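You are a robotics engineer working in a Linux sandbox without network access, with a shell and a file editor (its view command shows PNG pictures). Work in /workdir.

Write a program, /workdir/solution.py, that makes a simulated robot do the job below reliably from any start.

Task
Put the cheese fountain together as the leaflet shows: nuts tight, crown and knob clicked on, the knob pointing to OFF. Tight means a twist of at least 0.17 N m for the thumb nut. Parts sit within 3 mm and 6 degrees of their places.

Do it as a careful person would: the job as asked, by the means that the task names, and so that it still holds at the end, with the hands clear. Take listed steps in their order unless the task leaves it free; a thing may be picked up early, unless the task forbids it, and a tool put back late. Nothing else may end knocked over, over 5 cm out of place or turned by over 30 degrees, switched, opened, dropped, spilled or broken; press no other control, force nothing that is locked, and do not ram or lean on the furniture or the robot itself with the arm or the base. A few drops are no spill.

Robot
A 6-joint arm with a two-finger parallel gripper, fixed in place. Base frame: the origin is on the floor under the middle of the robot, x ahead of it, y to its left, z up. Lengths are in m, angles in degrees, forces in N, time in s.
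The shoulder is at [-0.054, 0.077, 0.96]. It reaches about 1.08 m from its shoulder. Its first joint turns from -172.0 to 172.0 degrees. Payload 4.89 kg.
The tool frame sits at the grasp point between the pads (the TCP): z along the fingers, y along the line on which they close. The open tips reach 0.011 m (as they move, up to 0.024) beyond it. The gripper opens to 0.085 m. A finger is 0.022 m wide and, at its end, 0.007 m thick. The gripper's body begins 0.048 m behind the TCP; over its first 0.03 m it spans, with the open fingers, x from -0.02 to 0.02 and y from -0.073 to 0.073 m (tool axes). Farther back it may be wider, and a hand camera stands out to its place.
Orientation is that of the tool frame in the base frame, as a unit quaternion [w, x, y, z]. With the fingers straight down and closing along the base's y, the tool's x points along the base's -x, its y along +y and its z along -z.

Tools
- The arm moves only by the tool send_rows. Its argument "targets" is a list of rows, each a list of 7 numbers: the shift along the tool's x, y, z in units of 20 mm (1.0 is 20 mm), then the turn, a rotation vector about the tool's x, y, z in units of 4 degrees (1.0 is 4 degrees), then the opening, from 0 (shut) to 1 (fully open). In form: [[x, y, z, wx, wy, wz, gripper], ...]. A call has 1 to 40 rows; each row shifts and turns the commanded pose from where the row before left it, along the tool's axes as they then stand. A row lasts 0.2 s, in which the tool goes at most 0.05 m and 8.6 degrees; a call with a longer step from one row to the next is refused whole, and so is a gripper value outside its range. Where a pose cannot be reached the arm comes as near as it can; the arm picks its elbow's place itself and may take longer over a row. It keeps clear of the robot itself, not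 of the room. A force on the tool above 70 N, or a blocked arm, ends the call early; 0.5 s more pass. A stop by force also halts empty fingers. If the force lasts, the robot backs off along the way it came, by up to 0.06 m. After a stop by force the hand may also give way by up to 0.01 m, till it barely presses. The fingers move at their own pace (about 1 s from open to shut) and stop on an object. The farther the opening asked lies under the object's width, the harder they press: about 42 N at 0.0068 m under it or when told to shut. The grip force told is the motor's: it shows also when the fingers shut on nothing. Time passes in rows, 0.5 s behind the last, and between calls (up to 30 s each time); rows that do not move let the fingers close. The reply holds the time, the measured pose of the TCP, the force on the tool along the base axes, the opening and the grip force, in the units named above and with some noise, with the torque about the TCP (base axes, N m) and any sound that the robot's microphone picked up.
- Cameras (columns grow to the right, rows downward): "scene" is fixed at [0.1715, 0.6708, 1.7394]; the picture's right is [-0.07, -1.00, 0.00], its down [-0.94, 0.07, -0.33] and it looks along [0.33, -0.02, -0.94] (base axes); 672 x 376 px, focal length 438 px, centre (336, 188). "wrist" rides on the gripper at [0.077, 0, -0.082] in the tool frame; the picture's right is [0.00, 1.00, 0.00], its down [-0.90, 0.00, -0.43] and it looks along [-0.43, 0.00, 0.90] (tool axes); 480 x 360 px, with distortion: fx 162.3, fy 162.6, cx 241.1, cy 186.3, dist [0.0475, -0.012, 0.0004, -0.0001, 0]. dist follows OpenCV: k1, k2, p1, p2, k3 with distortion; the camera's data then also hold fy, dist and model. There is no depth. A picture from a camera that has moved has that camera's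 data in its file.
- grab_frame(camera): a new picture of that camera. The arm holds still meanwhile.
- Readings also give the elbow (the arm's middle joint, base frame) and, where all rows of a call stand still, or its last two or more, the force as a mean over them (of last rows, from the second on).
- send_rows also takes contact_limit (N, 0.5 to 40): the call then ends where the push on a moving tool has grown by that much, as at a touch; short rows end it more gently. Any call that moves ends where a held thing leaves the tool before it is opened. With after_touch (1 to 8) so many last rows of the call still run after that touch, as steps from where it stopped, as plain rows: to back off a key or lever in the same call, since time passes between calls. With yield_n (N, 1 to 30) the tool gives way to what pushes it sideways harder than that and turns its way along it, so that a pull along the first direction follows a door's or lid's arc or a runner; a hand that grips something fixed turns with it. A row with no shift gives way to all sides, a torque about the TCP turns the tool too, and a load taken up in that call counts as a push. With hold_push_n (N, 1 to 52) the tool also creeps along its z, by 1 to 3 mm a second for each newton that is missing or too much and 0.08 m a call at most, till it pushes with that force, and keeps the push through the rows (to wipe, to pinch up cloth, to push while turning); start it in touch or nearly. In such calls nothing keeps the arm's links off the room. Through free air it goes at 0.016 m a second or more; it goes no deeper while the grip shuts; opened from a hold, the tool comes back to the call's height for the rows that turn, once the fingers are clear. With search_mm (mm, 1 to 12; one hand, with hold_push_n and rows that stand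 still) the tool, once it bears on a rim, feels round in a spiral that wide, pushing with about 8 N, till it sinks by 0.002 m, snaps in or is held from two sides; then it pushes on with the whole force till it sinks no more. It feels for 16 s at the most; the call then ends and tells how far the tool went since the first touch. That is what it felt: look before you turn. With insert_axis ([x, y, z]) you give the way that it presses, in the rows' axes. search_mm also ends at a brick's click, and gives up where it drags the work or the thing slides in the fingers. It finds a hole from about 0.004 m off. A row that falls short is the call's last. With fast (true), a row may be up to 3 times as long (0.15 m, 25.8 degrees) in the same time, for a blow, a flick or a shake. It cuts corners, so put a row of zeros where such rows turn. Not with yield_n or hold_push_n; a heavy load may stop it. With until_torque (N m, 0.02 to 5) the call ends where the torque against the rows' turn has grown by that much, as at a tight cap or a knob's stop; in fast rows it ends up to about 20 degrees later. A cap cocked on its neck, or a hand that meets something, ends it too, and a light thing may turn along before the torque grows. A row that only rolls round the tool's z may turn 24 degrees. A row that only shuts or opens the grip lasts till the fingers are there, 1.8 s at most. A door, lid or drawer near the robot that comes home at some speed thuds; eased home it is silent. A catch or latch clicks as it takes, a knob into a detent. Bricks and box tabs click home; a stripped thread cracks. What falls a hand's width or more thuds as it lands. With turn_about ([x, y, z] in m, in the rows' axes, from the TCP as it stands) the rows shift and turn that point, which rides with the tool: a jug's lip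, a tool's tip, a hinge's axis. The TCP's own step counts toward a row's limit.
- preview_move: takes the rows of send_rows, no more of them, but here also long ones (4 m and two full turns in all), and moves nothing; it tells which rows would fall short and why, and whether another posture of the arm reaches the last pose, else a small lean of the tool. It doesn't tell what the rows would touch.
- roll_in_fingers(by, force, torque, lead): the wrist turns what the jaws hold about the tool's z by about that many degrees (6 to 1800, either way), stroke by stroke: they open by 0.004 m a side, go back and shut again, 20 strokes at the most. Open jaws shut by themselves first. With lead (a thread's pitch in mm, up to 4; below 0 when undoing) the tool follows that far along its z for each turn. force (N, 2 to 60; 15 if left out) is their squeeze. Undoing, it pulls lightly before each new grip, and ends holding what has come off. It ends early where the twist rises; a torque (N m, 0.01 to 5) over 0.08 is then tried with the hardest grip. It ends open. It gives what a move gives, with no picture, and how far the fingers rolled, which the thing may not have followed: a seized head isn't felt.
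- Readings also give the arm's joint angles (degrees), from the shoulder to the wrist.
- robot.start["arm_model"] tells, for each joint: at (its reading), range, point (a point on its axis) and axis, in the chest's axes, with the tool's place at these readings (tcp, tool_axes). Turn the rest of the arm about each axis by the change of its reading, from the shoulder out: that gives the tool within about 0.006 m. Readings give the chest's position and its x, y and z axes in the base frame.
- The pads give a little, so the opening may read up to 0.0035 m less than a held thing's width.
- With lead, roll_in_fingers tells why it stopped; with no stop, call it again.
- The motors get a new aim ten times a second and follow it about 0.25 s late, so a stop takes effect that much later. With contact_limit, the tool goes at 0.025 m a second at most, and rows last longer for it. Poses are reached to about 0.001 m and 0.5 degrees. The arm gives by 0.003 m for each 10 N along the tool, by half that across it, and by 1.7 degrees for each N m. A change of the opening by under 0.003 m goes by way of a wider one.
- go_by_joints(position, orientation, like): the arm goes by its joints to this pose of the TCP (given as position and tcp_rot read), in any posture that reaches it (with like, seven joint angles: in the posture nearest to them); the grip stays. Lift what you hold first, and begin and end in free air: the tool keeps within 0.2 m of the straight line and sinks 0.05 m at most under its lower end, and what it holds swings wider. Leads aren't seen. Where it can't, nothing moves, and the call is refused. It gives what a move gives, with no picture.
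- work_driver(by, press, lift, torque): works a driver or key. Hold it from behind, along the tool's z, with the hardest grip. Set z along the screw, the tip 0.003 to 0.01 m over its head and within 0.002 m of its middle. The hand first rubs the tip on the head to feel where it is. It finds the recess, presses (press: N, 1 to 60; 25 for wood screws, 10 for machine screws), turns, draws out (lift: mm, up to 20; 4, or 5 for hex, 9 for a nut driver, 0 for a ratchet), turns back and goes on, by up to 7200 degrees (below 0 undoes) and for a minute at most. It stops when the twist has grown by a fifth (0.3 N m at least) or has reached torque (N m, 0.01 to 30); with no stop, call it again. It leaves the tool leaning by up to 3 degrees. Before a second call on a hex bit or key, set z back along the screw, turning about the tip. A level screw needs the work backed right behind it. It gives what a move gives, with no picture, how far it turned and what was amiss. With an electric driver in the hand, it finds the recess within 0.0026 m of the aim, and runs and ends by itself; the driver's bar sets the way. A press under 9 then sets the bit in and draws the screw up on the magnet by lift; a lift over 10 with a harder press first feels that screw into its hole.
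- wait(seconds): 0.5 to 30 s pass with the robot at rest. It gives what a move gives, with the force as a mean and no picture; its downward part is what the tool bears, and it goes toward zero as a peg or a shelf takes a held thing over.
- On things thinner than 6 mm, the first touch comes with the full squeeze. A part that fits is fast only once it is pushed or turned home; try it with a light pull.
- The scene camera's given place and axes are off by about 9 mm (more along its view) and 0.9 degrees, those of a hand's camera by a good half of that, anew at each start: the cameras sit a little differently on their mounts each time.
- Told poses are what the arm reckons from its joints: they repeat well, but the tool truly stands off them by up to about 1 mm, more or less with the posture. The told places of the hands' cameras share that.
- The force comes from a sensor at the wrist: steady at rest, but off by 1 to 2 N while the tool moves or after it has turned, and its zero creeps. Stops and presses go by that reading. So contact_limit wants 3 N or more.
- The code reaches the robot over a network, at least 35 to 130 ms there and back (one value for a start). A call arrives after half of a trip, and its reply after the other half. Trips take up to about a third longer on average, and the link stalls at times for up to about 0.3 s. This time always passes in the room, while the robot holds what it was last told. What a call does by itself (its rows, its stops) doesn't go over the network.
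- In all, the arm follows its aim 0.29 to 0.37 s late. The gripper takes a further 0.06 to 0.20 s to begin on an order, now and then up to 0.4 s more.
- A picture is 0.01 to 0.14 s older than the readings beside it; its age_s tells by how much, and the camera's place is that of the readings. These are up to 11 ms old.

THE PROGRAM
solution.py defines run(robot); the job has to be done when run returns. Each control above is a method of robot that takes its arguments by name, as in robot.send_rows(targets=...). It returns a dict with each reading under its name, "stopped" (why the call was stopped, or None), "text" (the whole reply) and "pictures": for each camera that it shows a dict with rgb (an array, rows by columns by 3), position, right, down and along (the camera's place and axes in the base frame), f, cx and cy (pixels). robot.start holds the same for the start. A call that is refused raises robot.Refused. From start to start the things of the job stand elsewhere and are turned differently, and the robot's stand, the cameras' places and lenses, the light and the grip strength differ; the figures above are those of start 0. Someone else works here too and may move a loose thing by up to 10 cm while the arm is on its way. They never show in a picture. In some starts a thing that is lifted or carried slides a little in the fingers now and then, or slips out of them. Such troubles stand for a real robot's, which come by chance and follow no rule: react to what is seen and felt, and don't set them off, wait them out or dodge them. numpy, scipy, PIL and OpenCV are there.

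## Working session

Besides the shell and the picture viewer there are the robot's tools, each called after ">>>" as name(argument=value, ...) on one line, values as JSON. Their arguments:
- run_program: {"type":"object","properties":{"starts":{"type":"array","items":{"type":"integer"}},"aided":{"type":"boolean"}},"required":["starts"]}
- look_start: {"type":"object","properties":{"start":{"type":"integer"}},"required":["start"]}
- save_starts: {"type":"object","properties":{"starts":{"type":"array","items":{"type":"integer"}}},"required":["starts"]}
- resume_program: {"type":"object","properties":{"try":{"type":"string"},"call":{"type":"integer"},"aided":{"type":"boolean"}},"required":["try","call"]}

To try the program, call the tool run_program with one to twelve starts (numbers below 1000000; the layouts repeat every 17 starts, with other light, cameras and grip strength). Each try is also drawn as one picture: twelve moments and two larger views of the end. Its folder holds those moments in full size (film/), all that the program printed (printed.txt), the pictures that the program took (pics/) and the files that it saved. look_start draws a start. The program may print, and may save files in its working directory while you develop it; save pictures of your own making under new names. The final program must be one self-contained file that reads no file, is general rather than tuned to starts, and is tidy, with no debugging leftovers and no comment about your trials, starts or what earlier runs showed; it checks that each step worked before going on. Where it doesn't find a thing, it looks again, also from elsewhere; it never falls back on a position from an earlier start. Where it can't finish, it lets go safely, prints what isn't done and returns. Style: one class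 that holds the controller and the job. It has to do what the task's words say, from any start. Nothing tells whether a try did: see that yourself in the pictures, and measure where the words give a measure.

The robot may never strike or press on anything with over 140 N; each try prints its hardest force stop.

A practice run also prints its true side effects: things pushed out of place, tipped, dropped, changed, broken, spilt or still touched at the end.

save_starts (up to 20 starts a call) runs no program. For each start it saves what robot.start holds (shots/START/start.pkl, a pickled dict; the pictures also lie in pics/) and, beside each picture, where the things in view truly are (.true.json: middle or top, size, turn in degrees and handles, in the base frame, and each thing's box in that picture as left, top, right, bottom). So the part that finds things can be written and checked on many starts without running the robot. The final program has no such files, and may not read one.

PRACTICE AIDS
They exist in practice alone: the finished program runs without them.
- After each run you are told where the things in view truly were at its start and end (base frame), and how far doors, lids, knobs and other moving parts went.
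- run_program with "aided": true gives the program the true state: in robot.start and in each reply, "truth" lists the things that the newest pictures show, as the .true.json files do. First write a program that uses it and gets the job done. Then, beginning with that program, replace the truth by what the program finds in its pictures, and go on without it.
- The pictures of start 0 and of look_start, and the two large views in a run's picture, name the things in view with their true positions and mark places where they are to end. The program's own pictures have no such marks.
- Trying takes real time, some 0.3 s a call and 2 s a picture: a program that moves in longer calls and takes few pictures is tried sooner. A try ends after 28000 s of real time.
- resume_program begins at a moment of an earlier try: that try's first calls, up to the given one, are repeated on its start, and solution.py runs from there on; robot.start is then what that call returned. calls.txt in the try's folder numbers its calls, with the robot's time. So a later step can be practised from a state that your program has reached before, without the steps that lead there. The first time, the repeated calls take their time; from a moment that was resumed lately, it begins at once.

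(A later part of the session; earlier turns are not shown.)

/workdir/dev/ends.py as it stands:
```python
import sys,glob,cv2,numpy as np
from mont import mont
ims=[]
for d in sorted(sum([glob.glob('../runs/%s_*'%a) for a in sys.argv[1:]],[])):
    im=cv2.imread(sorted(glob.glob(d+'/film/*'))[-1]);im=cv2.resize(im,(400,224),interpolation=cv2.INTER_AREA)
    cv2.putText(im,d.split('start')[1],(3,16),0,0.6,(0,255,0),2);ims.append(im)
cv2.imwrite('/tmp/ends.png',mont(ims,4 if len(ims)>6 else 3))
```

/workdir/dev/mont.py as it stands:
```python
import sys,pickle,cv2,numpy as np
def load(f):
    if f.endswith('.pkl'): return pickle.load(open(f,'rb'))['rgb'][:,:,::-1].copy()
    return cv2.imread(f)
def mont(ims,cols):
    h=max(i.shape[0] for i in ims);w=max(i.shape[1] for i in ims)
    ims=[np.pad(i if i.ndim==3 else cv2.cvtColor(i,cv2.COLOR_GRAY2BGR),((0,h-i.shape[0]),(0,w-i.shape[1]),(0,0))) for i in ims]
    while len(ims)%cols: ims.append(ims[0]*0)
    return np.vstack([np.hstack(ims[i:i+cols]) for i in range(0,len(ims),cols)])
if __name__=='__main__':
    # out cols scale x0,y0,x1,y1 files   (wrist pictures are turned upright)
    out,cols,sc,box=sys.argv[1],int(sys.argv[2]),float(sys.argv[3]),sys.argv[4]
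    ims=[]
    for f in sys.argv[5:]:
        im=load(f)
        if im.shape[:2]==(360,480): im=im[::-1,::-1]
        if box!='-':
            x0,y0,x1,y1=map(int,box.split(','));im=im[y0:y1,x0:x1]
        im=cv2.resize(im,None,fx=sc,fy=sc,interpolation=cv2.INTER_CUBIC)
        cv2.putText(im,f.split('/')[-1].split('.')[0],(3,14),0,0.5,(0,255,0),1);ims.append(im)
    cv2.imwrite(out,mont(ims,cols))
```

```bash
cd /workdir; sed -n 1,520p solution.py
```

```text
"""Puts the cheese fountain together in the order of its leaflet.

Lengths are in metres and angles in degrees. Parts are found by fitting the edges of
their known shapes to pictures; the hand camera is calibrated anew in every run.
"""
import re
from functools import lru_cache, partial
from itertools import product
from types import SimpleNamespace

import cv2
import numpy as np
from scipy.ndimage import gaussian_filter1d
from scipy.optimize import least_squares
from scipy.sparse import coo_matrix
from scipy.sparse.csgraph import connected_components
from scipy.spatial import ConvexHull
from scipy.spatial.transform import Rotation

MM = 0.001
UP = np.array([0.0, 0.0, 1.0])


# ---------------------------------------------------------------- geometry

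def unit(v):
    return v / (np.linalg.norm(v, axis=-1, keepdims=True) + 1e-12)


def turn(vector):
    """Rotation matrix of a rotation vector."""
    return Rotation.from_rotvec(vector, degrees=True).as_matrix()


def turn_vector(matrix):
    return Rotation.from_matrix(matrix).as_rotvec(degrees=True)


def heading(yaw):
    return np.array([np.cos(np.radians(yaw)), np.sin(np.radians(yaw)), 0.0])


def spokes(count):
    angles = np.linspace(0, 2 * np.pi, count, endpoint=False)
    return np.c_[np.cos(angles), np.sin(angles), np.zeros(count)]


def bearing_of(vector):
    return float(np.degrees(np.arctan2(vector[1], vector[0])))


def wrap(angle, period=360.0):
    return (angle + period / 2) % period - period / 2


def pose(place, axes=np.eye(3)):
    return SimpleNamespace(place=np.array(place, float), axes=axes)


def shifted(at, by):
    return pose(at.place + by, at.axes)


def swung(at, vector, pivot):
    return pose(pivot + turn(vector) @ (at.place - pivot), turn(vector) @ at.axes)


def spun(at, angle):
    """A pose turned about its own z."""
    return pose(at.place, at.axes @ turn(angle * UP))


def joined(frame, at):
    """A pose that is given in a frame, in that frame's own surroundings."""
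    return pose(frame.place + frame.axes @ at.place, frame.axes @ at.axes)


def carried_by(frame, points):
    return frame.place + points @ frame.axes.T


def seen_from(frame, at):
    return pose((at.place - frame.place) @ frame.axes, frame.axes.T @ at.axes)


def drawn_toward(at, goal, distance, angle):
    """A pose, moved until it is within a distance and an angle of a goal."""
    shift, swing = at.place - goal.place, turn_vector(at.axes @ goal.axes.T)
    return pose(goal.place + unit(shift) * min(np.linalg.norm(shift), distance),
                turn(unit(swing) * min(np.linalg.norm(swing), angle)) @ goal.axes)


def tilt_of(at):
    return float(np.degrees(np.arccos(np.clip(at.axes[2, 2], -1, 1))))


def yaw_of(at):
    return bearing_of(at.axes[:, 1]) - 90


# ---------------------------------------------------------------- pictures

def make_view(picture, correction=np.zeros(6)):
    """A picture with its camera, moved by a correction (mm and degrees, camera axes)."""
    axes = np.array([picture["right"], picture["down"], picture["along"]], float).T
    axes = Rotation.from_matrix(axes).as_matrix()
    rgb = np.ascontiguousarray(picture["rgb"], np.uint8)
    view = SimpleNamespace(
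        rgb=rgb, told_place=np.array(picture["position"], float), told_axes=axes,
        focal=np.array([picture["f"], picture.get("fy", picture["f"])], float),
        centre=np.array([picture["cx"], picture["cy"]], float) - 0.5,
        dist=np.array(picture.get("dist", np.zeros(5)), float),
        tone=cv2.GaussianBlur(np.log(rgb.astype(np.float32) + 40), (0, 0), 0.6),
        clear=np.ones(rgb.shape[:2], np.float32), carried=[])
    correct_view(view, correction)
    return view


def correct_view(view, correction):
    view.place = view.told_place + view.told_axes @ correction[:3] * MM
    view.axes = view.told_axes @ turn(correction[3:])


def project(view, points):
    """Pixels of points; those that the lens cannot show land far outside the picture."""
    local = (points - view.place) @ view.axes
    depth = np.maximum(local[..., 2], 1e-4)
    x, y = local[..., 0] / depth, local[..., 1] / depth
    r2 = np.minimum(x * x + y * y, 4.0)
    k1, k2, p1, p2, k3 = view.dist
    gain = 1 + r2 * (k1 + r2 * (k2 + r2 * k3))
    shear = 2 * (p1 * np.clip(y, -2, 2) + p2 * np.clip(x, -2, 2))
    flat = np.stack([x * (gain + shear) + p2 * r2, y * (gain + shear) + p1 * r2], -1)
    return np.clip(flat * view.focal + view.centre, -9000, 9000)


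def camera_rays(view, pixels):
    lens = np.array([[view.focal[0], 0, view.centre[0]], [0, view.focal[1], view.centre[1]], [0, 0, 1]])
    pixels = np.asarray(pixels, float).reshape(-1, 1, 2)
    flat = cv2.undistortPointsIter(pixels, lens, view.dist, None, None, (3, 20, 1e-9))[:, 0]
    return np.c_[flat, np.ones(len(flat))]


def on_level(view, pixels, height):
    rays = camera_rays(view, pixels) @ view.axes.T
    return view.place + rays * (height - view.place[2]) / rays[:, 2:]


def sample(image, pixels, kind=cv2.INTER_LINEAR):
    """Values of an image at a two-dimensional array of pixels; zero outside it."""
    return cv2.remap(image, pixels.astype(np.float32), None, kind)


# ---------------------------------------------------------------- shapes and their edges

def lathe(profile, rings=(), sides=(), at=(0, 0)):
    """A turned body: (radius, height) corners in mm, and the corners and walls that show as edges."""
    return SimpleNamespace(profile=np.array(profile, float) * MM, rings=rings, sides=sides,
                           at=np.array([*at, 0], float) * MM)


def spaced(start, end, step):
    return np.linspace(start, end, 1 + int(np.linalg.norm(end - start) / step), endpoint=False)


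def shape(*lathes, lines=(), block=()):
    """A thing made of turned bodies, straight edges (chains of corners) and a convex block (its corners).

    All is given in mm, from the middle of the foot. The skin is a set of points all over the surface,
    put together from one piece for each body and one for the straight edges.
    """
    lines = np.reshape([pair for corners in lines for pair in zip(corners, corners[1:])], (-1, 2, 3)) * MM
    pieces = [np.vstack([spaced(start, end, 0.012) for start, end in lines])] if len(lines) else []
    for body in lathes:
        levels = np.vstack([spaced(*wall, 0.02) for wall in zip(body.profile, body.profile[1:])] + [body.profile[-1]])
        pieces.append(np.vstack([body.at + radius * spokes(min(24, 4 + int(radius / 0.0015))) + height * UP
                                 for radius, height in levels]))
    skin = np.vstack(pieces)
    middle = (skin.min(0) + skin.max(0)) / 2
    return SimpleNamespace(lathes=lathes, lines=lines, pieces=pieces, skin=skin, middle=middle,
                           size=np.linalg.norm(skin - middle, axis=1).max(),
                           faces=ConvexHull(np.array(block) * MM).equations if block else np.zeros((0, 4)))


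def middle_of(form, at):
    return carried_by(at, form.middle)


def lowest(form, at):
    return carried_by(at, form.skin)[:, 2].min()


def hidden(form, points, eye):
    """Which points the shape hides from the eye (all in the shape's axes)."""
    sight = eye - points
    rise = np.where(np.abs(sight[:, 2]) < 1e-6, 1e-6, sight[:, 2])
    length = np.linalg.norm(sight, axis=1)
    result = np.zeros(len(points), bool)
    for body in form.lathes:
        for (r0, z0), (r1, z1) in zip(body.profile, body.profile[1:]):
            t0, dt = (z0 - points[:, 2]) / rise, (z1 - z0) / rise
            start = (points - body.at + sight * t0[:, None])[:, :2]
            run = sight[:, :2] * dt[:, None]
            a = (run * run).sum(1) - (r1 - r0) ** 2 + 1e-18
            b = (start * run).sum(1) - r0 * (r1 - r0)
            square = b * b - a * ((start * start).sum(1) - r0 ** 2)
            for sign in (-1, 1):
                s = (-b + sign * np.sqrt(np.abs(square))) / a
                t = t0 + s * dt
                result |= (square > 0) & (s >= 0) & (s <= 1) & (t * length > MM) & (t < 1)
    if len(form.faces):
        run = sight @ form.faces[:, :3].T + 1e-12
        t = -(points @ form.faces[:, :3].T + form.faces[:, 3] + 0.5 * MM) / run
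        result |= np.where(run > 0, t, 1).min(1) > np.where(run < 0, t, 0).max(1)
    return result


def outline(form, eye, step):
    """Points and tangents of the edges that the eye sees (all in the shape's axes)."""
    points, tangents, lines = [np.zeros((0, 3))], [np.zeros((0, 3))], [form.lines]
    for body in form.lathes:
        for radius, height in body.profile[list(body.rings)]:
            ring = spokes(max(8, int(2 * np.pi * radius / step)))
            points.append(body.at + radius * ring + height * UP)
            tangents.append(ring[:, [1, 0, 2]] * [-1, 1, 0])
        toward = eye - body.at
        for wall in body.sides:
            (r0, z0), (r1, z1) = body.profile[wall:wall + 2]
            cosine = (r0 + (r1 - r0) / (z1 - z0) * (toward[2] - z0)) / np.hypot(*toward[:2])
            for sign in (-1, 1) if abs(cosine) < 1 else ():
                spoke = heading(bearing_of(toward) + sign * np.degrees(np.arccos(cosine)))
                lines.append([[body.at + r0 * spoke + z0 * UP, body.at + r1 * spoke + z1 * UP]])
    starts, ends = np.moveaxis(np.vstack(lines), 1, 0)
    if len(starts):
        runs = ends - starts
        way = np.r_[0, np.cumsum(np.linalg.norm(np.cross(runs, unit(eye - starts - runs / 2)), axis=1))]
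        share, line = np.modf(np.interp(np.arange(step / 2, way[-1], step), way, np.arange(len(way))))
        line = np.minimum(line.astype(int), len(runs) - 1)
        points.append(starts[line] + share[:, None] * runs[line])
        tangents.append(unit(runs[line]))
    points, tangents = np.vstack(points), np.vstack(tangents)
    seen = ~hidden(form, points, eye)
    return points[seen], tangents[seen]


def visible_edges(form, at, view, others, spacing):
    """Edge points and tangents of a placed shape that neither other things nor what the hand carries hide."""
    sight = middle_of(form, at) - view.place
    points, tangents = outline(form, seen_from(at, view).place, spacing * np.linalg.norm(sight) / view.focal[0])
    points, tangents = carried_by(at, points), tangents @ at.axes.T
    for other, where in [*others, *(one for one in view.carried if one[0] is not form)]:
        toward = middle_of(other, where) - view.place
        if np.linalg.norm(toward - sight * np.clip(toward @ sight / (sight @ sight), 0, 1)) < form.size + other.size:
            seen = ~hidden(other, (points - where.place) @ where.axes, seen_from(where, view).place)
            points, tangents = points[seen], tangents[seen]
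    return points, tangents


def edges_in_view(form, at, view, others=(), spacing=2.5):
    """Visible edge points of a placed shape, with their pixels and directions in the picture."""
    points, tangents = visible_edges(form, at, view, others, spacing)
    pixels = project(view, points)
    along = unit(project(view, points + 1e-4 * tangents) - pixels)
    keep = np.all((pixels > 4) & (pixels < np.array(view.rgb.shape[1::-1]) - 5), axis=1)
    if keep.any():
        keep &= sample(view.clear, pixels[None])[0] > 0.9
    return points[keep], pixels[keep], along[keep]


def grain_map(view, blur):
    """For each pixel, the doubled angle of its edge as a vector as long as the edge is distinct."""
    cache = view.__dict__.setdefault("grain", {})
    if blur not in cache:
        tone = cv2.GaussianBlur(view.tone, (0, 0), 0.6)
        gx, gy = cv2.Scharr(tone, -1, 1, 0) / 32, cv2.Scharr(tone, -1, 0, 1) / 32
        power = (gx * gx + gy * gy).mean(2)
        grain = np.dstack([(gy * gy - gx * gx).mean(2), -2 * (gx * gy).mean(2)])
        grain /= (power + 0.3 * cv2.GaussianBlur(power, (0, 0), 1.5) + 0.018 ** 2)[..., None]
        cache[blur] = cv2.GaussianBlur(grain, (0, 0), blur)
    return cache[blur]


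def agreement(view, pixels, along, blur):
    """How well the picture's edges at these pixels run in the given directions, from -1 to 1."""
    grain = sample(grain_map(view, blur), pixels)
    x, y = along[..., 0], along[..., 1]
    return grain[..., 0] * (x * x - y * y) + grain[..., 1] * 2 * x * y


def match(form, at, views, others=()):
    """Agreement of a placed shape with the pictures; edges of each direction count alike."""
    total, count = np.zeros(4), np.full(4, 3.0)
    for view in views:
        _, pixels, along = edges_in_view(form, at, view, others)
        if len(pixels):
            group = np.round(np.arctan2(along[:, 1], along[:, 0]) * 4 / np.pi).astype(int) % 4
            total += np.bincount(group, agreement(view, pixels[None], along[None], 0.5)[0], 4)
            count += np.bincount(group, None, 4)
    return np.mean(total / count)


def edge_profiles(view, pixels, along, offsets):
    """Strength of edges met on short lines across the expected ones."""
    across = along[:, ::-1] * [1, -1]
    line = pixels[:, None] + across[:, None] * offsets[:, None]
    tone = sum(sample(view.tone, line + k * along[:, None], cv2.INTER_CUBIC) for k in (-1.2, 0, 1.2)) / 3
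    slope = gaussian_filter1d(tone, 1.2, axis=1, order=1, mode="nearest") / (offsets[1] - offsets[0])
    power = (slope * slope).mean(2)
    inside = sample(view.clear, line) > 0.99
    return power * inside / (gaussian_filter1d(power, 8, axis=1) + 0.012 ** 2), across


def fit(form, at, views, slack, others=(), widths=(2.0, 1.4, 1.0, 0.7, 0.7), about=None):
    """Draws a shape onto the edges near it, in ever narrower bands (pixels).

    slack tells how far it may plausibly shift (mm) and turn, in the frame about (its own if
    left out). The result carries its match as score.
    """
    first, about, drift = at, about or at, np.zeros(6)
    stiffness = 1 / np.maximum(np.array(slack, float), 1e-3) ** 2
    offsets = np.arange(-6, 6.01, 0.25)
    at = pose(at.place, at.axes)
    for width in widths:
        strengths, levers = [], []
        for view in views:
            points, pixels, along = edges_in_view(form, at, view, others)
            if len(points) < 4:
                continue
            strength, across = edge_profiles(view, pixels, along, offsets)
            moves = [axis * MM for axis in about.axes.T]
            moves += [np.cross(np.radians(axis), points - about.place) for axis in about.axes.T]
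            levers.append(np.stack([((project(view, points + 0.1 * move) - pixels) * across).sum(1) * 10
                                    for move in moves], 1))
            strengths.append(strength)
        if not levers:
            break
        strength, lever = np.vstack(strengths), np.vstack(levers)
        change = np.zeros(6)
        for _ in range(15):
            pull = strength * np.exp(-0.5 * ((offsets - (lever @ change)[:, None]) / width) ** 2)
            mass = pull.sum(1) + 1e-9
            weighted = lever.T * mass / (mass + 8 * width)
            change = np.linalg.solve(weighted @ lever + np.diag(stiffness),
                                     weighted @ (pull @ offsets / mass) - stiffness * drift)
        drift = drift + change
        swing = turn(about.axes @ drift[3:])
        at = pose(about.place + about.axes @ drift[:3] * MM + swing @ (first.place - about.place), swing @ first.axes)
    at.score = match(form, at, views, others)
    return at


def contrast(form, at, views, others=()):
    """How the colour inside a placed shape differs from that round it (logarithms of red, green, blue)."""
    steps = []
    for view in views:
        pixels = edges_in_view(form, at, view, others)[1]
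        if len(pixels) > 8:
            inner, outer = (sample(view.tone, (pixels + share * (pixels - pixels.mean(0)))[None])[0]
                            for share in (-0.25, 0.8))
            steps.append(np.median(inner, 0) - np.median(outer, 0))
    return np.median(steps, 0) if steps else np.zeros(3)


def sweep(form, at, views, shifts, blur, others=()):
    """Match of a shape at each of many small shifts from a pose."""
    total, count = np.zeros(len(shifts)), np.full(len(shifts), 8.0)
    for view in views:
        points, tangents = visible_edges(form, at, view, others, 3)
        if len(points) < 4:
            continue
        skip = 1 + len(points) // 110
        points, tangents = points[::skip], tangents[::skip]
        along = unit(project(view, points + 1e-4 * tangents) - project(view, points))
        pixels = project(view, points + shifts[:, None])
        clear = sample(view.clear, pixels)
        total += (agreement(view, pixels, along, blur) * clear).sum(1)
        count += 0.85 * clear.sum(1) + 0.15 * len(points)
    return total / count


def grid(half, step):
    line = np.arange(-round(half / step), round(half / step) + 1) * step
    return np.array([(x, y, 0.0) for x in line for y in line])


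def search(form, at, views, radius, count=6, others=()):
    """The best places for a shape on its level within a radius, each fitted, best first."""
    tile = grid(0.03, 0.003)
    places, scores = [], []
    for middle in grid(radius, 0.063):
        if np.linalg.norm(middle) < radius + 0.03:
            places.append(at.place + middle + tile)
            scores.append(sweep(form, pose(at.place + middle, at.axes), views, tile, 1.2, others))
    places, scores, found = np.vstack(places), np.hstack(scores), []
    for _ in range(count):
        best = places[scores.argmax()]
        scores[np.linalg.norm(places - best, axis=1) < 0.008] = -1
        found.append(fit(form, pose(best, at.axes), views, (5, 5, 0, 0, 0, 0), others, (2.0, 1.2, 0.8)))
    return sorted(found, key=lambda one: -one.score)


def best_turn(form, at, views, angles, others=()):
    """The pose, turned about its own axis by the angle at which the shape matches best."""
    return max((spun(at, angle) for angle in angles), key=lambda one: match(form, one, views, others))


def best_of(fits):
    return max(fits, key=lambda one: one.score)


def with_pointer(knob, views):
    """The red knob's pose with its x along the white bar on its top."""
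    yaws, sides = np.arange(0, 360, 0.5), np.arange(-3.4, 3.5, 0.2)
    ring = spokes(len(yaws))[:, None, None]
    points = ring * np.arange(5.5, 12)[:, None] + np.cross(UP, ring) * sides[:, None, None] + 18.7 * UP
    total = 0
    for view in views:
        pixels = project(view, knob.place + points @ knob.axes.T * MM).reshape(len(yaws), -1, 2)
        green = sample(view.tone, pixels, cv2.INTER_CUBIC)[..., 1].reshape(points.shape[:3]).mean(2)
        ridge = -gaussian_filter1d(green, 5, axis=1, order=2, mode="nearest", truncate=6)
        total += (ridge * (1 - 0.03 * sides ** 2))[:, 10:-10].max(1)
    return pose(knob.place, knob.axes @ turn(yaws[total.argmax()] * UP))


# ---------------------------------------------------------------- the kit

TABLE_HEIGHT = 0.74
REST_HEIGHT = 9 * MM
BOWL_RADIUS = 109 * MM
BOWL_FLOOR = 71.5 * MM
UPRIGHT = 6
THREAD_LEAD = 1 * MM
THREAD_LENGTH = 6 * MM


def tier_shape(skirt, waist, collar, foot, top):
    profile = [(skirt, 0), waist, (collar, foot), (collar, top), (collar - 4.1, top), (collar - 4.1, top - 15)]
    return shape(lathe(profile, (0, 2, 3, 4, 5), (0, 1, 2)))


def box(*ranges):
    return [(x, y, z) for x in ranges[0] for y in ranges[1] for z in ranges[2]]


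FLIGHT = [13.9 * heading(360 / 14 * height) + height * UP for height in np.arange(34, 152.5, 0.7)]
BOARD = [(0, 210, 4), (150.5, 210, 264.5), (150.5, -210, 264.5), (0, -210, 4), (0, 210, 4)]

SHAPES = {
    "base": shape(
        lathe([(0, 70.6), (85.9, 70.7), (107.9, 98.6), (108.7, 95.6), (89, 66.5), (79.5, 66.4), (86.6, 0)],
              (1, 2, 3), (3, 5)),
        lathe([(3.95, 70.7), (3.95, 88.7), (2.2, 90.7)], (0, 2), (0,)),
        *[lathe([(2.9, 70.7), (2.9, 83.5), (1.6, 85.5)], (0, 2), (0,), (0, side * 56)) for side in (-1, 1)],
        lathe([(2.5, 38.6), (2.5, 50), (0, 50)], (1,), (0,), (-132.2, 0)),
        lines=[[(-95, 34.6, 38.6), (-156.7, 34.6, 38.6), (-156.7, 34.6, 3.3), (-156.7, -34.6, 3.3),
                (-156.7, -34.6, 38.6), (-95, -34.6, 38.6)]],
        block=box((-156.7, -80), (-34.6, 34.6), (0, 38.6))),
    "auger": shape(lathe([(13.7, 0), (13.7, 25.5), (12, 26), (12, 142), (5.6, 148), (5.6, 156.2), (2.85, 156.2),
                          (2.85, 178), (1.4, 181), (0, 181)], (0, 5, 8), (0, 6, 7)), lines=[FLIGHT]),
    "auger on its rest": shape(lathe([(27.5, -9), (27.7, -3), (13.7, -2.9), (13.7, 0), (13.7, 25.5), (13, 153),
                                      (3, 156), (3, 181)], (0, 1, 3), (0, 3))),
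    "rest": shape(lathe([(27.5, 0), (27.7, 8), (4, 9), (4, 30)])),
    "tower": shape(
        lathe([(25.5, 3.3), (25.5, 63.7), (23, 63.7), (23, 101.3), (20.5, 101.3), (20.5, 135), (18.2, 135),
               (18.2, 168.1), (14.1, 168.1), (14.1, 0)], (0, 1, 3, 5, 7, 8), (0, 2, 4, 6)),
        *[lathe([(3.5, 0), (3.5, 3.3)], (1,), (), (0, side * 56)) for side in (-1, 1)],
        lines=[[(27, 70, 3.3), (27, -70, 3.3), (-27, -70, 3.3), (-27, 70, 3.3), (27, 70, 3.3)]],
        block=box((-27, 27), (-70, 70), (0, 3.3))),
    "nut": shape(lathe([(6.8, 0), (6.8, 8.3), (12.3, 8.3), (12.3, 22.1), (2.9, 22.1), (2.9, 0)],
                       (0, 2, 3, 4), (0, 2))),
    "large tier": tier_shape(67.7, (51.7, 16.7), 27.5, 25.8, 37.3),
    "medium tier": tier_shape(53.8, (42.5, 13.6), 25, 21.8, 33.3),
    "small tier": tier_shape(42, (35.5, 10.3), 22.5, 18.5, 30),
    "crown": shape(lathe([(22.2, 0), (22.2, 12), (28.5, 26.3), (25.7, 26.6), (19.3, 13.4), (14, 13.4), (14, 11.4)],
                         (0, 2, 3, 4, 5), (0, 1))),
    "bearing": shape(lathe([(12, 0), (12, 8.6), (17.3, 8.6), (17.3, 11.4), (7.6, 11.4), (7.6, 34.1), (3.3, 34.1),
                            (3.3, 0)], (0, 2, 3, 5, 6), (0, 2, 4))),
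    "knob": shape(lathe([(14.4, 0), (14.8, 16.2), (13.2, 17.9), (0, 17.9)], (0, 1, 2), (0,))),
    "cup": shape(lathe([(18.8, 0), (25.3, 66), (0, 68)], (0, 1), (0,))),
    "table": shape(lines=[[(140, 315, 0), (-260, 315, 0), (-260, -300, 0)]]),
    "leaflet": shape(lines=[BOARD], block=BOARD + box((0, 193), (-210, 210), (0,))),
}


def seat(offset, mouth, entry=None):
    """Where a part belongs on the base, and how far above that place its close fit begins
    and it first overlaps the fountain (mm)."""
    return SimpleNamespace(offset=np.array(offset) * MM, mouth=mouth * MM, entry=(entry or mouth) * MM)


SEATS = {
    "auger": seat((0, 0, 69.8), 21),
    "tower": seat((0, 0, 69.8), 17, 178),
    "nut 1": seat((0, -56, 73), 13),
    "nut 2": seat((0, 56, 73), 13),
    "large tier": seat((0, 0, 110.5), 38, 140),
    "medium tier": seat((0, 0, 152.2), 34, 98),
    "small tier": seat((0, 0, 189), 33, 61),
    "crown": seat((0, 0, 227.6), 11, 24),
    "bearing": seat((0, 0, 233.3), 18),
    "knob": seat((-133.7, 0, 40.2), 10),
}
PERIODS = {"tower": 180, "knob": 360}
SNAP_FITS = ("crown", "knob")
RED_PARTS = ("bearing", "knob")

# The tilts at which a part lies when it has fallen over, each with a turn about its own axis.
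FALLEN = {
    "auger": [(90, 0), (90, 120), (90, 240)],
    "tower": [(93, 0), (107, 90)],
    "nut": [(56, 0), (90, 0), (180, 0)],
    "large tier": [(135, 0), (180, 0)],
    "medium tier": [(128, 0), (180, 0)],
    "small tier": [(118, 0), (180, 0)],
    "crown": [(77, 0), (180, 0)],
    "bearing": [(58, 0), (113, 0), (180, 0)],
    "knob": [(90, 0), (180, 0)],
}
```

```bash
cd /workdir/dev; python3 ends.py 031; ls ../runs/031_start318; cat ../runs/031_start318/printed.txt; wc -l ../runs/031_start318/calls.txt
```

```text
calls.txt
film
film.png
pics
printed.txt
solution.py
large tier: it is not where it was
bearing: it does not go onto its seat
The fountain is together.
472 ../runs/031_start318/calls.txt
```

View /tmp/ends.png

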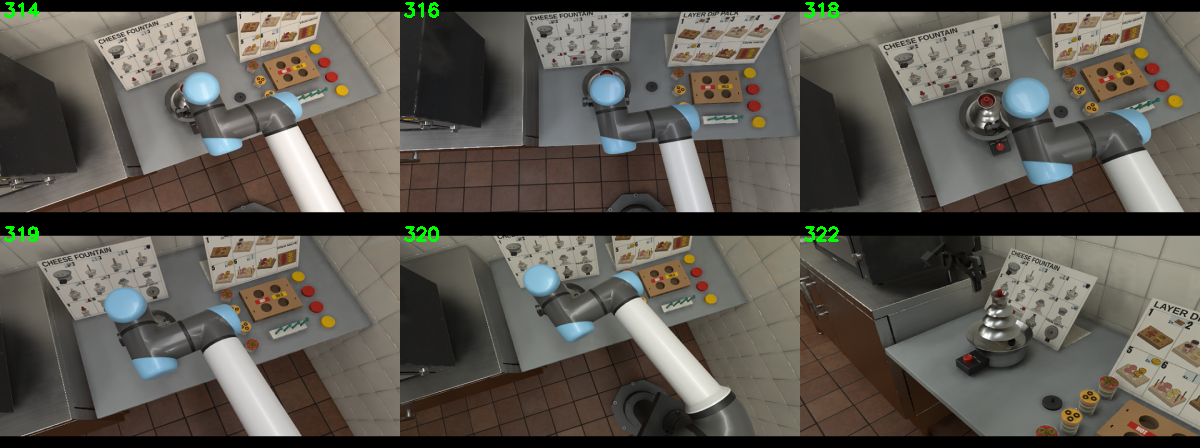

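```bash
cd /workdir; sed -n 520,1080p solution.py
```

```text
def kind_of(name):
    return name.rstrip("0123456789 ")


def shape_of(name):
    return SHAPES[kind_of(name)]


def footprint(name):
    """The radius that the round body of a thing takes up on the table."""
    return max(radius for radius, height in shape_of(name).lathes[0].profile if height < 0.04)


def assembly(names):
    """The base with these parts on their seats, as one shape."""
    lathes, lines = list(SHAPES["base"].lathes), list(SHAPES["base"].lines / MM)
    for name in names:
        x, y, z = SEATS[name].offset / MM
        lathes += [lathe(body.profile / MM + [0, z], body.rings, body.sides, body.at[:2] / MM + [x, y])
                   for body in shape_of(name).lathes]
        if name == "tower":
            lines += list(SHAPES[name].lines / MM + [x, y, z])
    form = shape(*lathes, lines=lines)
    form.faces = SHAPES["base"].faces
    return form


def resting(form, axes, spot):
    """The pose of a shape with these axes that has its middle over a spot and its lowest point level with it."""
    return pose(spot - axes @ form.middle * [1, 1, 0] - (form.skin @ axes[2]).min() * UP, axes)


def ways_to_lie(name):
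    """The axes in which a part can come to rest on a level surface."""
    for tilt, spin in [(0, 0), *FALLEN[kind_of(name)]]:
        step = np.degrees(0.007 / shape_of(name).size) if tilt % 180 or name in ("auger", "tower") else 360
        for yaw in np.arange(0, 360, step):
            yield turn(yaw * UP) @ turn([0, tilt, 0]) @ turn(spin * UP)


# ---------------------------------------------------------------- the hand and the arm

FULL_OPENING = 0.085
ARM_AXIS = np.array([0.06, 0.0, 0.96])
ARM_LENGTH = 0.817


def hand_axes(yaw, pitch):
    """Tool axes with the fingers tipped from straight down by pitch toward yaw, the camera behind them."""
    return turn([0, 0, yaw]) @ turn([0, 180 - pitch, 0])


def tip_depth(width):
    """How far the finger tips reach beyond the TCP at an opening."""
    return np.sqrt(0.057 ** 2 - (width / 2 - 0.0054) ** 2) - 0.0326


def chain(start, end, radius, count):
    return np.c_[np.linspace(start, end, count), np.full(count, radius)]


@lru_cache(maxsize=32)
def hand_balls(width):
    """Balls (x, y, z, radius) that cover the hand, in the tool's axes."""
    y, tip = width / 2 / MM, tip_depth(width) / MM
    quarter = np.vstack([
        chain((7.5, y + 3.5, tip - 3.5), (7.5, y + 3.5, tip - 35), 3.8, 7),
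        chain((2, y + 3.5, tip - 3.5), (2, y + 3.5, tip - 8), 3.8, 2),
        chain((1, y + 7.5, tip - 13), (4, y + 8, tip - 43), 7.5, 5),
        chain((9, y + 8, tip - 43), (12, 13, -77), 7, 7),
        chain((7, y + 21, tip - 49), (7, 61, -74 - y / 4), 7, 7),
        chain((3, 53, -78), (3, 40, -83), 10, 2),
        chain((0, 8, -62), (0, 28, -82), 14, 3),
        chain((24, 6, -111), (15, 19, -111), 14, 2)])
    middle = np.vstack([
        chain((0, 0, -130), (0, 0, -270), 39, 6),
        chain((45, 0, -114), (70, 0, -102), 7, 3),
        chain((82, -5, -95), (82, 5, -95), 18, 2),
        chain((-44, -6, -91), (-44, 6, -91), 16, 2),
        chain((-44, -6, -105), (-44, 6, -105), 16, 2)])
    return np.vstack([quarter * [a, b, 1, 1] for a in (-1, 1) for b in (-1, 1)] + [middle]) * MM


def placed(balls, at):
    return np.c_[carried_by(at, balls[:, :3]), balls[:, 3]]


def arm_posture(tool):
    """For a pose of the tool: spare reach, the last joint's angle, and how the wrist's links lie."""
    wrist = tool.place - 0.2417 * tool.axes[:, 2] - ARM_AXIS
    offset = np.degrees(np.arcsin(min(1.0, 0.134 / np.hypot(*wrist[:2]))))
    left = heading(bearing_of(wrist) - offset + 90)
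    link = unit(np.cross(tool.axes[:, 2], left))
    span = wrist - 0.1 * link - 0.134 * left
    return SimpleNamespace(spare=ARM_LENGTH - np.linalg.norm(span), span=span, left=left, link=link,
                           roll=np.degrees(np.arctan2(link @ tool.axes[:, 1], -link @ tool.axes[:, 0])))


def arm_balls(tool):
    """Balls that cover the wrist and the near half of the forearm, with room to spare."""
    arm = arm_posture(tool)
    end = ARM_AXIS + arm.span
    corner = end + 0.134 * arm.left
    bend = np.sqrt(max(ARM_LENGTH ** 2 - arm.span @ arm.span, 0)) / 2
    elbow = ARM_AXIS + 0.53 * arm.span + bend * unit(np.cross(arm.span, arm.left))
    return np.vstack([chain(corner - 0.02 * arm.link, corner + 0.06 * arm.link, 0.058, 3),
                      chain(corner - 0.05 * arm.left, corner - 0.15 * arm.left, 0.065, 3),
                      chain(end, (end + elbow) / 2, 0.055, 5)])


def reachable(tool, margin=1.0):
    arm = arm_posture(tool)
    return arm.spare > 0.008 * margin and abs(arm.roll) < 172 - 4 * margin and abs(tool.axes[:, 2] @ arm.left) < 0.94


def mask_hand(view, tool, width, margin):
    """Marks the pixels of a hand-camera picture that the hand itself covers."""
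    height, across = view.rgb.shape[:2]
    pixels = np.dstack(np.meshgrid(np.arange(1, across, 3), np.arange(1, height, 3)))
    rays = unit(camera_rays(view, pixels) @ view.axes.T)
    balls = hand_balls(width)
    balls = placed(balls[balls[:, 0] < 0.04], tool)
    toward = balls[:, :3] - view.place
    limit = np.sqrt((toward ** 2).sum(1) - (balls[:, 3] + margin) ** 2)
    clear = np.all(rays @ toward.T < limit, axis=1).reshape(pixels.shape[:2])
    view.clear = cv2.resize(clear.astype(np.float32), (across, height))


def line_poses(start, end, step, angle=7.0):
    """Poses along a straight move that speeds up and slows down gently."""
    swing = turn_vector(end.axes @ start.axes.T)
    need = max(np.linalg.norm(end.place - start.place) / step, np.linalg.norm(swing) / angle)
    pace = np.ones(1) if need < 0.34 else np.r_[0.33, 0.67, np.ones(max(0, int(need) - 1)), 0.67, 0.33]
    return [pose(start.place + share * (end.place - start.place), turn(share * swing) @ start.axes)
            for share in np.cumsum(pace) / pace.sum()]


# ---------------------------------------------------------------- calibration of the hand camera

def feature_tracks(views):
    """Marks that several pictures share: picture number, mark number and pixel of each sighting."""
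    finder = cv2.SIFT_create(contrastThreshold=0.02, enable_precise_upscale=True)
    pixels, looks, rays = [], [], []
    for view in views:
        grey = cv2.cvtColor(view.rgb, cv2.COLOR_RGB2GRAY)
        marks, look = finder.detectAndCompute(grey, (view.clear > 0.99).astype(np.uint8))
        small = [mark.size < 8 for mark in marks]
        pixels.append(np.array([mark.pt for mark in marks])[small])
        looks.append(np.sqrt(look / look.sum(1, keepdims=True))[small])
        rays.append(unit(camera_rays(view, pixels[-1]) @ view.axes.T))
    first = np.cumsum([0] + [len(one) for one in pixels])
    pairs = []
    for i, view in enumerate(views):
        for j in range(i):
            unlike = 1 - looks[i] @ looks[j].T
            own, partner = np.arange(len(unlike)), unlike.argmin(1)
            best, second = np.sort(unlike, 1)[:, :2].T
            base, normal = view.place - views[j].place, np.cross(rays[i], rays[j][partner])
            good = (unlike.argmin(0)[partner] == own) & (best < 0.65 * second)
            good &= np.abs(normal @ base) < 0.02 * (np.linalg.norm(normal, axis=1) + np.linalg.norm(base))
            pairs += zip(own[good] + first[i], partner[good] + first[j])
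    links = coo_matrix((np.ones(len(pairs)), np.array(pairs).T), (first[-1], first[-1]))
    mark = connected_components(links, directed=False)[1]
    keep = np.bincount(mark)[mark] >= 3
    return np.repeat(np.arange(len(views)), np.diff(first))[keep], mark[keep], np.vstack(pixels)[keep]


def calibrate(views):
    """The camera's offset on its mount that makes the rays of shared marks meet."""
    number, mark, pixels = feature_tracks(views)
    seen = camera_rays(views[0], pixels)
    told_axes = np.array([view.told_axes for view in views])
    told_places = np.array([view.told_place for view in views])

    def misses(correction):
        axes = (told_axes @ turn(correction[3:]))[number]
        eyes = (told_places + told_axes @ correction[:3] * MM)[number]
        rays = unit(np.einsum("nij,nj->ni", axes, seen))
        weight = np.ones(len(rays))
        for _ in range(2):
            across = (np.eye(3) - rays[:, :, None] * rays[:, None]) * weight[:, None, None]
            left, right = np.zeros((mark.max() + 1, 3, 3)), np.zeros((mark.max() + 1, 3, 1))
            np.add.at(left, mark, across)
            np.add.at(right, mark, across @ eyes[:, :, None])
            toward = np.linalg.solve(left + 1e-9 * np.eye(3), right)[mark, :, 0] - eyes
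            weight = 1 / (toward ** 2).sum(1)
        local = np.einsum("nji,nj->ni", axes, toward)
        return (views[0].focal * (local[:, :2] / np.maximum(local[:, 2:], 0.03) - seen[:, :2])).ravel()

    result = np.zeros(6)
    for limit in (6.0, 2.0, 1.0, 0.8, 0.8):
        mark = np.unique(mark, return_inverse=True)[1]
        result = least_squares(misses, result, loss="cauchy", f_scale=limit / 3, max_nfev=15).x
        keep = np.linalg.norm(misses(result).reshape(-1, 2), axis=1) < limit
        keep &= np.bincount(mark, keep)[mark] >= 3
        number, mark, seen = number[keep], mark[keep], seen[keep]
    return result


# ---------------------------------------------------------------- room to move

def line_gaps(points, starts, ends):
    run, toward = ends - starts, points[:, None] - starts
    share = np.clip((toward * run).sum(2) / (run * run).sum(1), 0, 1)
    return np.linalg.norm(toward - share[..., None] * run, axis=2).min(1)


def gaps(form, at, balls):
    """Distance of each ball from the surface of a placed shape; only a lower bound where it is far."""
    local = (balls[:, :3] - at.place) @ at.axes
    result = np.linalg.norm(local - form.middle, axis=1) - form.size
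    near = result - balls[:, 3] < 0.05
    exact = [line_gaps(np.c_[np.hypot(*(local[near] - body.at)[:, :2].T), local[near, 2]],
                       body.profile[:-1], body.profile[1:]) for body in form.lathes]
    if len(form.faces):
        exact.append((local[near] @ form.faces[:, :3].T + form.faces[:, 3]).max(1))
    result[near] = np.min(exact, 0)
    return result - balls[:, 3]


def room_gaps(room, balls):
    """Distance of each ball from the table and from whatever may stand round the kit's work area."""
    ahead, left, height = ((balls[:, :3] - room.place) @ room.axes).T
    beyond = [(0.29 - ahead, 0.28), (0.335 - left, 0.18), (left + 0.41, 0.08)]
    return np.min([height] + [np.maximum(inside, height - top) for inside, top in beyond], 0) - balls[:, 3]


def small_balls(points):
    return np.c_[points, np.full(len(points), MM)]


# ---------------------------------------------------------------- holds

RELEASE_HEIGHT = 0.004


def grip(width, gap, across, level, pitches, rise=40):
    """How to hold an upright part: its width, the free gap at each finger, where its axis leaves the pads'
    end (along the tool's x) and how high over its foot (all in mm), and the pitches that suit, best first."""
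    return SimpleNamespace(width=width * MM, opening=min(FULL_OPENING, (width + 2 * gap) * MM), level=level * MM,
                           point=np.array([across * MM, 0, tip_depth(width * MM)]), pitches=pitches, rise=rise * MM)


GRIPS = {
    "auger": grip(26.6, 12, 10, 128, (35, 45), 68),
    "tower": grip(36.4, 10, 10, 139, (45, 52, 58), 50),
    "nut": grip(23.6, 7, 3, 8, (35, 28)),
    "large tier": grip(55, 7, 11, 27.3, (47, 42)),
    "medium tier": grip(50, 7, 11, 23.3, (44, 38)),
    "small tier": grip(45, 7, 11, 20, (35, 28)),
    "crown": grip(57, 7, 5, 12, (25, 18)),
    "bearing": grip(15.2, 6, 3, 22, (22, 15)),
    "knob": grip(29.2, 6, 1, 5, (12, 6)),
}

# Where a part can be pinched however it lies: distance from its axis, height and width in mm,
# and the slope of the wall there.
PINCHES = {
    "auger": [(0, 80, 26.6, 0), (0, 120, 26.6, 0)],
    "tower": [(0, 82, 46, 0), (0, 118, 41, 0), (0, 152, 36.4, 0)],
    "nut": [(0, 15.2, 23.6, 0)],
    "large tier": [(0, 33, 55, 0), (60, 7, 2.5, 44)],
    "medium tier": [(0, 29, 50, 0), (47, 7, 2.5, 40)],
    "small tier": [(0, 26, 45, 0), (37.5, 6, 2.5, 33)],
    "crown": [(0, 5, 44.4, 0), (0, 24, 57, 0)],
    "bearing": [(0, 10, 34.6, 0), (0, 25, 15.2, 0)],
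    "knob": [(0, 9, 29.2, 0)],
}


def hold(name, yaw, pitch):
    """A hold on an upright part: the tool's pose in the part's axes, the width and the opening,
    and, in the tool's axes, the place of the pads and the way back off the part."""
    how, axes = GRIPS[kind_of(name)], hand_axes(yaw, pitch)
    return SimpleNamespace(place=how.level * UP - axes @ how.point, axes=axes, width=how.width, opening=how.opening,
                           pads=how.point + 0.008 * axes[2], back=how.rise * axes[2])


def pinch_holds(name):
    """Holds on a part from all sides in which the hand touches it with the pads alone."""
    for (radius, height, width, slope), across in product(PINCHES[kind_of(name)], (0, -7, 7)):
        pads = np.array([across * MM, 0, tip_depth(width * MM) - 4 * MM])
        balls = np.vstack([hand_balls(width * MM), hand_balls((width + 14) * MM)])
        for flip, pitch in product((0, 180) if radius else (0,), range(-180, 180, 6)):
            axes = turn([slope, 0, 0]) @ hand_axes(flip, pitch)
            one = SimpleNamespace(place=np.array([0, radius, height]) * MM - axes @ pads, axes=axes, width=width * MM,
                                  opening=(width + 14) * MM, pads=pads, back=-0.045 * UP)
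            if gaps(shape_of(name), pose(np.zeros(3)), placed(balls, one)).min() > (-2.5 if radius else -1) * MM:
                yield one


def moved_hold(one, at):
    return SimpleNamespace(**{**vars(one), **vars(at)})


def leaning(one, tilt):
    """Axes of a part that leans by a tilt so as to raise the hand that holds it."""
    return turn(tilt * heading(bearing_of(one.axes[:, 2]) + 90))


def least_tilt(name, one):
    """How near to upright a part in a hold can be set down before the hand meets the table."""
    balls = hand_balls(one.opening)
    least_heights = balls[:, 3] + 0.003 - 0.06 * np.minimum(balls[:, 2], 0)
    for tilt in range(0, 181, 5):
        tool = joined(resting(shape_of(name), leaning(one, tilt), RELEASE_HEIGHT * UP), one)
        if tilt_of(tool) > 94 and np.all(placed(balls, tool)[:, 2] > least_heights):
            return tilt
    return 180


# ---------------------------------------------------------------- ways for the hand

# Side steps at the start and at the end of a way, for where the bowl overhangs it.
DODGES = [(None, None), (0, None), (None, 0), (-60, None), (60, None), (None, -60), (None, 60)]


def hand_yaw(tool):
    """The hand's yaw, counted on through the range of the last joint."""
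    middle = bearing_of(tool.place - ARM_AXIS) - 10
    return middle + wrap(yaw_of(tool) - middle)


def within_reach(tool):
    """The pose, drawn toward the robot as far as the arm's length calls for."""
    inward = -heading(bearing_of(tool.place - ARM_AXIS))
    for _ in range(40):
        if arm_posture(tool).spare > 0.012:
            break
        tool = shifted(tool, 0.01 * inward)
    return tool


def way_up(tool, centre, dodge, level):
    """Way points from a pose up to a level. With a dodge, a pose that lies beside the centre first steps
    away from it, at that angle."""
    points, outward = [tool], (tool.place - centre)[:2]
    if dodge is not None and np.linalg.norm(outward) > 0.08:
        points.append(shifted(tool, 0.035 * heading(bearing_of(outward) + dodge)))
    if level > tool.place[2]:
        points.append(within_reach(shifted(points[-1], (level - tool.place[2]) * UP)))
    return points


def turn_points(start, end):
    """A half-way point where a large turn of the hand could otherwise take the wrong way round."""
    change = hand_yaw(end) - hand_yaw(start)
    if abs(change) < 120:
        return []
    return [within_reach(pose((start.place + end.place) / 2, turn(change / 2 * UP) @ start.axes))]


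def nearest_on(path, at):
    """The pose along a path that is nearest to a given one."""
    def change(a, b):
        return np.r_[b.place - a.place, 0.002 * turn_vector(b.axes @ a.axes.T)]

    options = []
    for start, end in zip(path, path[1:]):
        run = change(start, end)
        run *= np.clip(change(start, at) @ run / (run @ run + 1e-15), 0, 1)
        options.append(pose(start.place + run[:3], turn(run[3:] / 0.002) @ start.axes))
    return min(options, key=lambda one: np.linalg.norm(change(one, at)))


# ---------------------------------------------------------------- knowing parts in pictures

def least_score(kind):
    return {"tower": 0.28, "auger": 0.2}.get(kind, 0.36)


def looks_right(kind, at, views):
    red, green, _ = contrast(shape(SHAPES[kind].lathes[0]), at, views)
    return at.score > least_score(kind) and (kind == "cup" or (red - green > 0.25) == (kind in RED_PARTS))


def oddness(shift, angle):
    """How much better a held part has to match for such a move in the fingers to be believed; it mostly sinks."""
    rise = shift[..., 2]
    return 12 * np.linalg.norm(shift[..., :2], axis=-1) + np.maximum(15 * rise, -3 * rise) + 0.005 * abs(angle)


def with_spin(name, at, views):
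    """A part's fitted pose, turned about its axis as its pointer or its flight shows."""
    score = at.score
    if name == "auger":
        at = best_turn(SHAPES[name], at, views, range(0, 360, 10))
        score = match(SHAPES[name], at, views)
    elif name == "knob":
        at = with_pointer(at, views)
    at.score = score
    return at


def turned_near(form, at, views, radius, angles, others):
    """The best match for a long thing on the table, within a radius and turned by one of some angles."""
    at = best_of(search(form, spun(at, angle), views, radius, 1, others)[0] for angle in angles)
    return fit(form, at, views, (5, 5, 0, 0, 0, 2), others)


def fountain_near(form, at, views, radius):
    """The fountain's pose, searched for within a radius."""
    at = best_turn(form, search(form, at, views, radius, 2)[0], views, range(-50, 51, 2))
    at = fit(form, at, views, (5, 5, 5, 0, 0, 3))
    if at.score < 0.28:
        raise RuntimeError("the fountain is not seen clearly")
    return at


def without(view, known):
    """A picture in which known things are blanked out."""
    free = view.clear.copy()
    for form, at in known:
        for piece in form.pieces:
            cv2.fillConvexPoly(free, cv2.convexHull(project(view, carried_by(at, piece)).astype(np.int32)), 0)
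    return SimpleNamespace(**{**vars(view), "clear": cv2.erode(free, np.ones((5, 5)))})


def unexplained_spots(views, room, size):
    """Places on the table where the pictures show curves and corners, or another colour than the table's."""
    spots = carried_by(room, grid(0.45, 0.005))
    side = round(len(spots) ** 0.5)
    inside = (room_gaps(room, small_balls(spots + 0.03 * UP)) > -0.02).reshape(side, side)
    curves, colours, count, best = 0, 0, 0.7, []
    for view in views:
        grain = grain_map(view, 0.5) * view.clear[..., None]
        blur = min(0.6 * size, 0.025) * view.focal[0] / (view.place - room.place)[2]
        sums = cv2.GaussianBlur(np.dstack([grain, np.linalg.norm(grain, axis=2), view.clear]), (0, 0), blur)
        curved = (sums[..., 2] - np.linalg.norm(sums[..., :2], axis=2)) / (sums[..., 3] + 0.2)
        pixels = project(view, spots + 0.015 * UP).reshape(side, side, 2)
        free, tone = sample(view.clear, pixels) * inside, sample(view.tone, pixels)
        red, _, blue = np.moveaxis(tone - np.median(tone[free > 0.9], 0), 2, 0)
        curves += np.sqrt(np.abs(sample(curved, pixels))) * free
        colours += np.clip((red - blue) / 0.12, 0, 1) * (red > -0.1) * free
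        count += free
    for scores in (curves / count, cv2.GaussianBlur(colours / count, (0, 0), size / 3 / 0.005)):
        scores = scores.ravel()
        for _ in range(4):
            best.append(spots[scores.argmax()])
            scores[np.linalg.norm(spots - best[-1], axis=1) < 0.04] = 0
    return best


def settled(name, at, views, others):
    """A part's pose fitted freely, and set truly upright if it is nearly so; it scores less if much of it is hidden."""
    form, spin = shape_of(name), 8 * (len(shape_of(name).lines) > 0)
    at = fit(form, at, views, (2, 2, 2, 8, 8, spin), others, about=pose(middle_of(form, at), at.axes))
    if tilt_of(at) < UPRIGHT:
        level = fit(form, pose(at.place, turn(yaw_of(at) * UP)), views, (2, 2, 1, 0, 0, spin), others)
        at = level if level.score > at.score - 0.04 else at
    shown = max(len(edges_in_view(form, at, view, others)[0]) / (1 + len(visible_edges(form, at, view, (), 2.5)[0]))
                for view in views)
    at.score *= min(shown / 0.6, 1)
    return at


def best_placing(name, poses, shifts, views, others):
    """The best match for a part among some poses, each with some shifts; the first pose is always fitted."""
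    guesses = []
    for at in poses:
        scores = sweep(shape_of(name), at, views, shifts, 1.2, others)
        guesses.append((scores.max(), shifted(at, shifts[scores.argmax()])))
    guesses = guesses[:1] + sorted(guesses, key=lambda guess: -guess[0])[:8]
    return best_of(settled(name, at, views, others) for _, at in guesses)


def lying_near(name, spot, views, others):
    """The best match for a part that lies in any way near a spot."""
    poses = [resting(shape_of(name), axes, spot) for axes in ways_to_lie(name)]
    return best_placing(name, poses, grid(0.027, 0.003), views, others)


# ---------------------------------------------------------------- the job

# Places of the tool against the base, with yaw and pitch; the last two serve the calibration alone.
SURVEY = [(-0.12, 0, 0.34, 0, 5), (-0.10, -0.18, 0.29, 0, 10), (-0.02, -0.18, 0.28, 0, 40),
          (-0.10, -0.20, 0.27, -80, 5), (-0.12, 0.08, 0.25, -50, 20), (-0.06, 0.14, 0.25, 0, 40),
          (-0.16, 0.16, 0.27, 30, 10), (-0.10, -0.10, 0.27, 90, 5), (-0.16, 0, 0.25, 150, 0)]
LOOSE_THINGS = ["auger", "tower", "bearing", "knob", "small tier", "medium tier", "large tier", "nut 1", "nut 2",
                "crown", "cup 1", "cup 2", "cup 3", "cup 4"]
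ATTEMPTS = 8
FAINT = 0.18  # the least match at which the fountain counts as seen
SAFE_HEIGHT = 1.1
APPROACH = 0.015  # how high a part hovers before it enters its seat
LIFT = 0.04
NUT_PITCH = 35
NUT_FREE, NUT_LIGHT = 0.033, 0.02  # openings that clear a nut and that hold it lightly
TWISTS = [0.3] * 7 + [0.23] * 17  # N m, stroke by stroke; a weak grip slips below the first value


class FountainBuilder:
    """Drives the arm and does the job. A step that cannot go on raises RuntimeError."""

    def __init__(self, robot):
        self.robot = robot
        self.fitted = False
        self.take(robot.start)
        self.aim = self.home = self.tool
        self.opening = FULL_OPENING
        self.correction = np.zeros(6)
        self.things = {}
        self.room = None
        self.held = None
        self.hold = None
        self.in_hand = None
        self.stood = None
        self.failed = []
        self.done = []

    # ------------------------------------------------------------ moving

    def take(self, reply):
        w, *xyz = reply["tcp_rot"]
        self.reply = reply
        self.tool = pose(reply["position"], Rotation.from_quat([*xyz, w]).as_matrix())
        self.width = min(max(reply["grip_width"], 0.0), FULL_OPENING)
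        self.listen(reply)

    def listen(self, reply):
        for sound in re.findall("snap|click|pop", reply.get("heard") or ""):
            self.fitted = sound != "pop"

    def send(self, poses, openings=None, **options):
        """Runs the tool through poses and tells whether it got to the last of them.

        Rows are steps from the controller's aim, which is never told. It is summed from the steps, rounded
        as the controller takes them, and kept near the measured pose whenever the tool is free.
        """
        goals = list(zip(poses, openings or [self.opening] * len(poses)))
        for first in range(0, len(goals), 40):
            path, rows = [self.aim], []
            for goal, self.opening in goals[first:first + 40]:
                step = seen_from(path[-1], goal)
                shift, swing = step.place.round(4), turn_vector(step.axes).round(1)
                path.append(joined(path[-1], pose(shift, turn(swing))))
                rows.append(np.r_[shift / 0.02, swing / 4, self.opening / FULL_OPENING].tolist())
            self.take(self.robot.send_rows(targets=rows, **options))
            if self.reply["stopped"]:
                on_line = "row's line" in self.reply["stopped"]
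                self.aim = nearest_on(path, self.tool) if on_line else self.tool
            elif np.linalg.norm(self.reply["force"]) < 7 and not options:
                self.aim = drawn_toward(path[-1], self.tool, 0.8 * MM, 0.35)
            else:
                self.aim = path[-1]
            if self.held and (self.width < self.hold.width / 2 - 0.002 or "left the tool" in self.reply["text"]):
                self.held = None
                raise RuntimeError("it slipped out of the fingers")
            if self.reply["stopped"]:
                return False
        return True

    def slide(self, goal, step=0.01, **options):
        return self.send(line_poses(self.aim, goal, step) + [goal], **options)

    def set_opening(self, *openings):
        self.send([self.aim] * len(openings), [min(opening, FULL_OPENING) for opening in openings])

    def balls(self):
        balls = hand_balls(self.width)
        if self.held:
```

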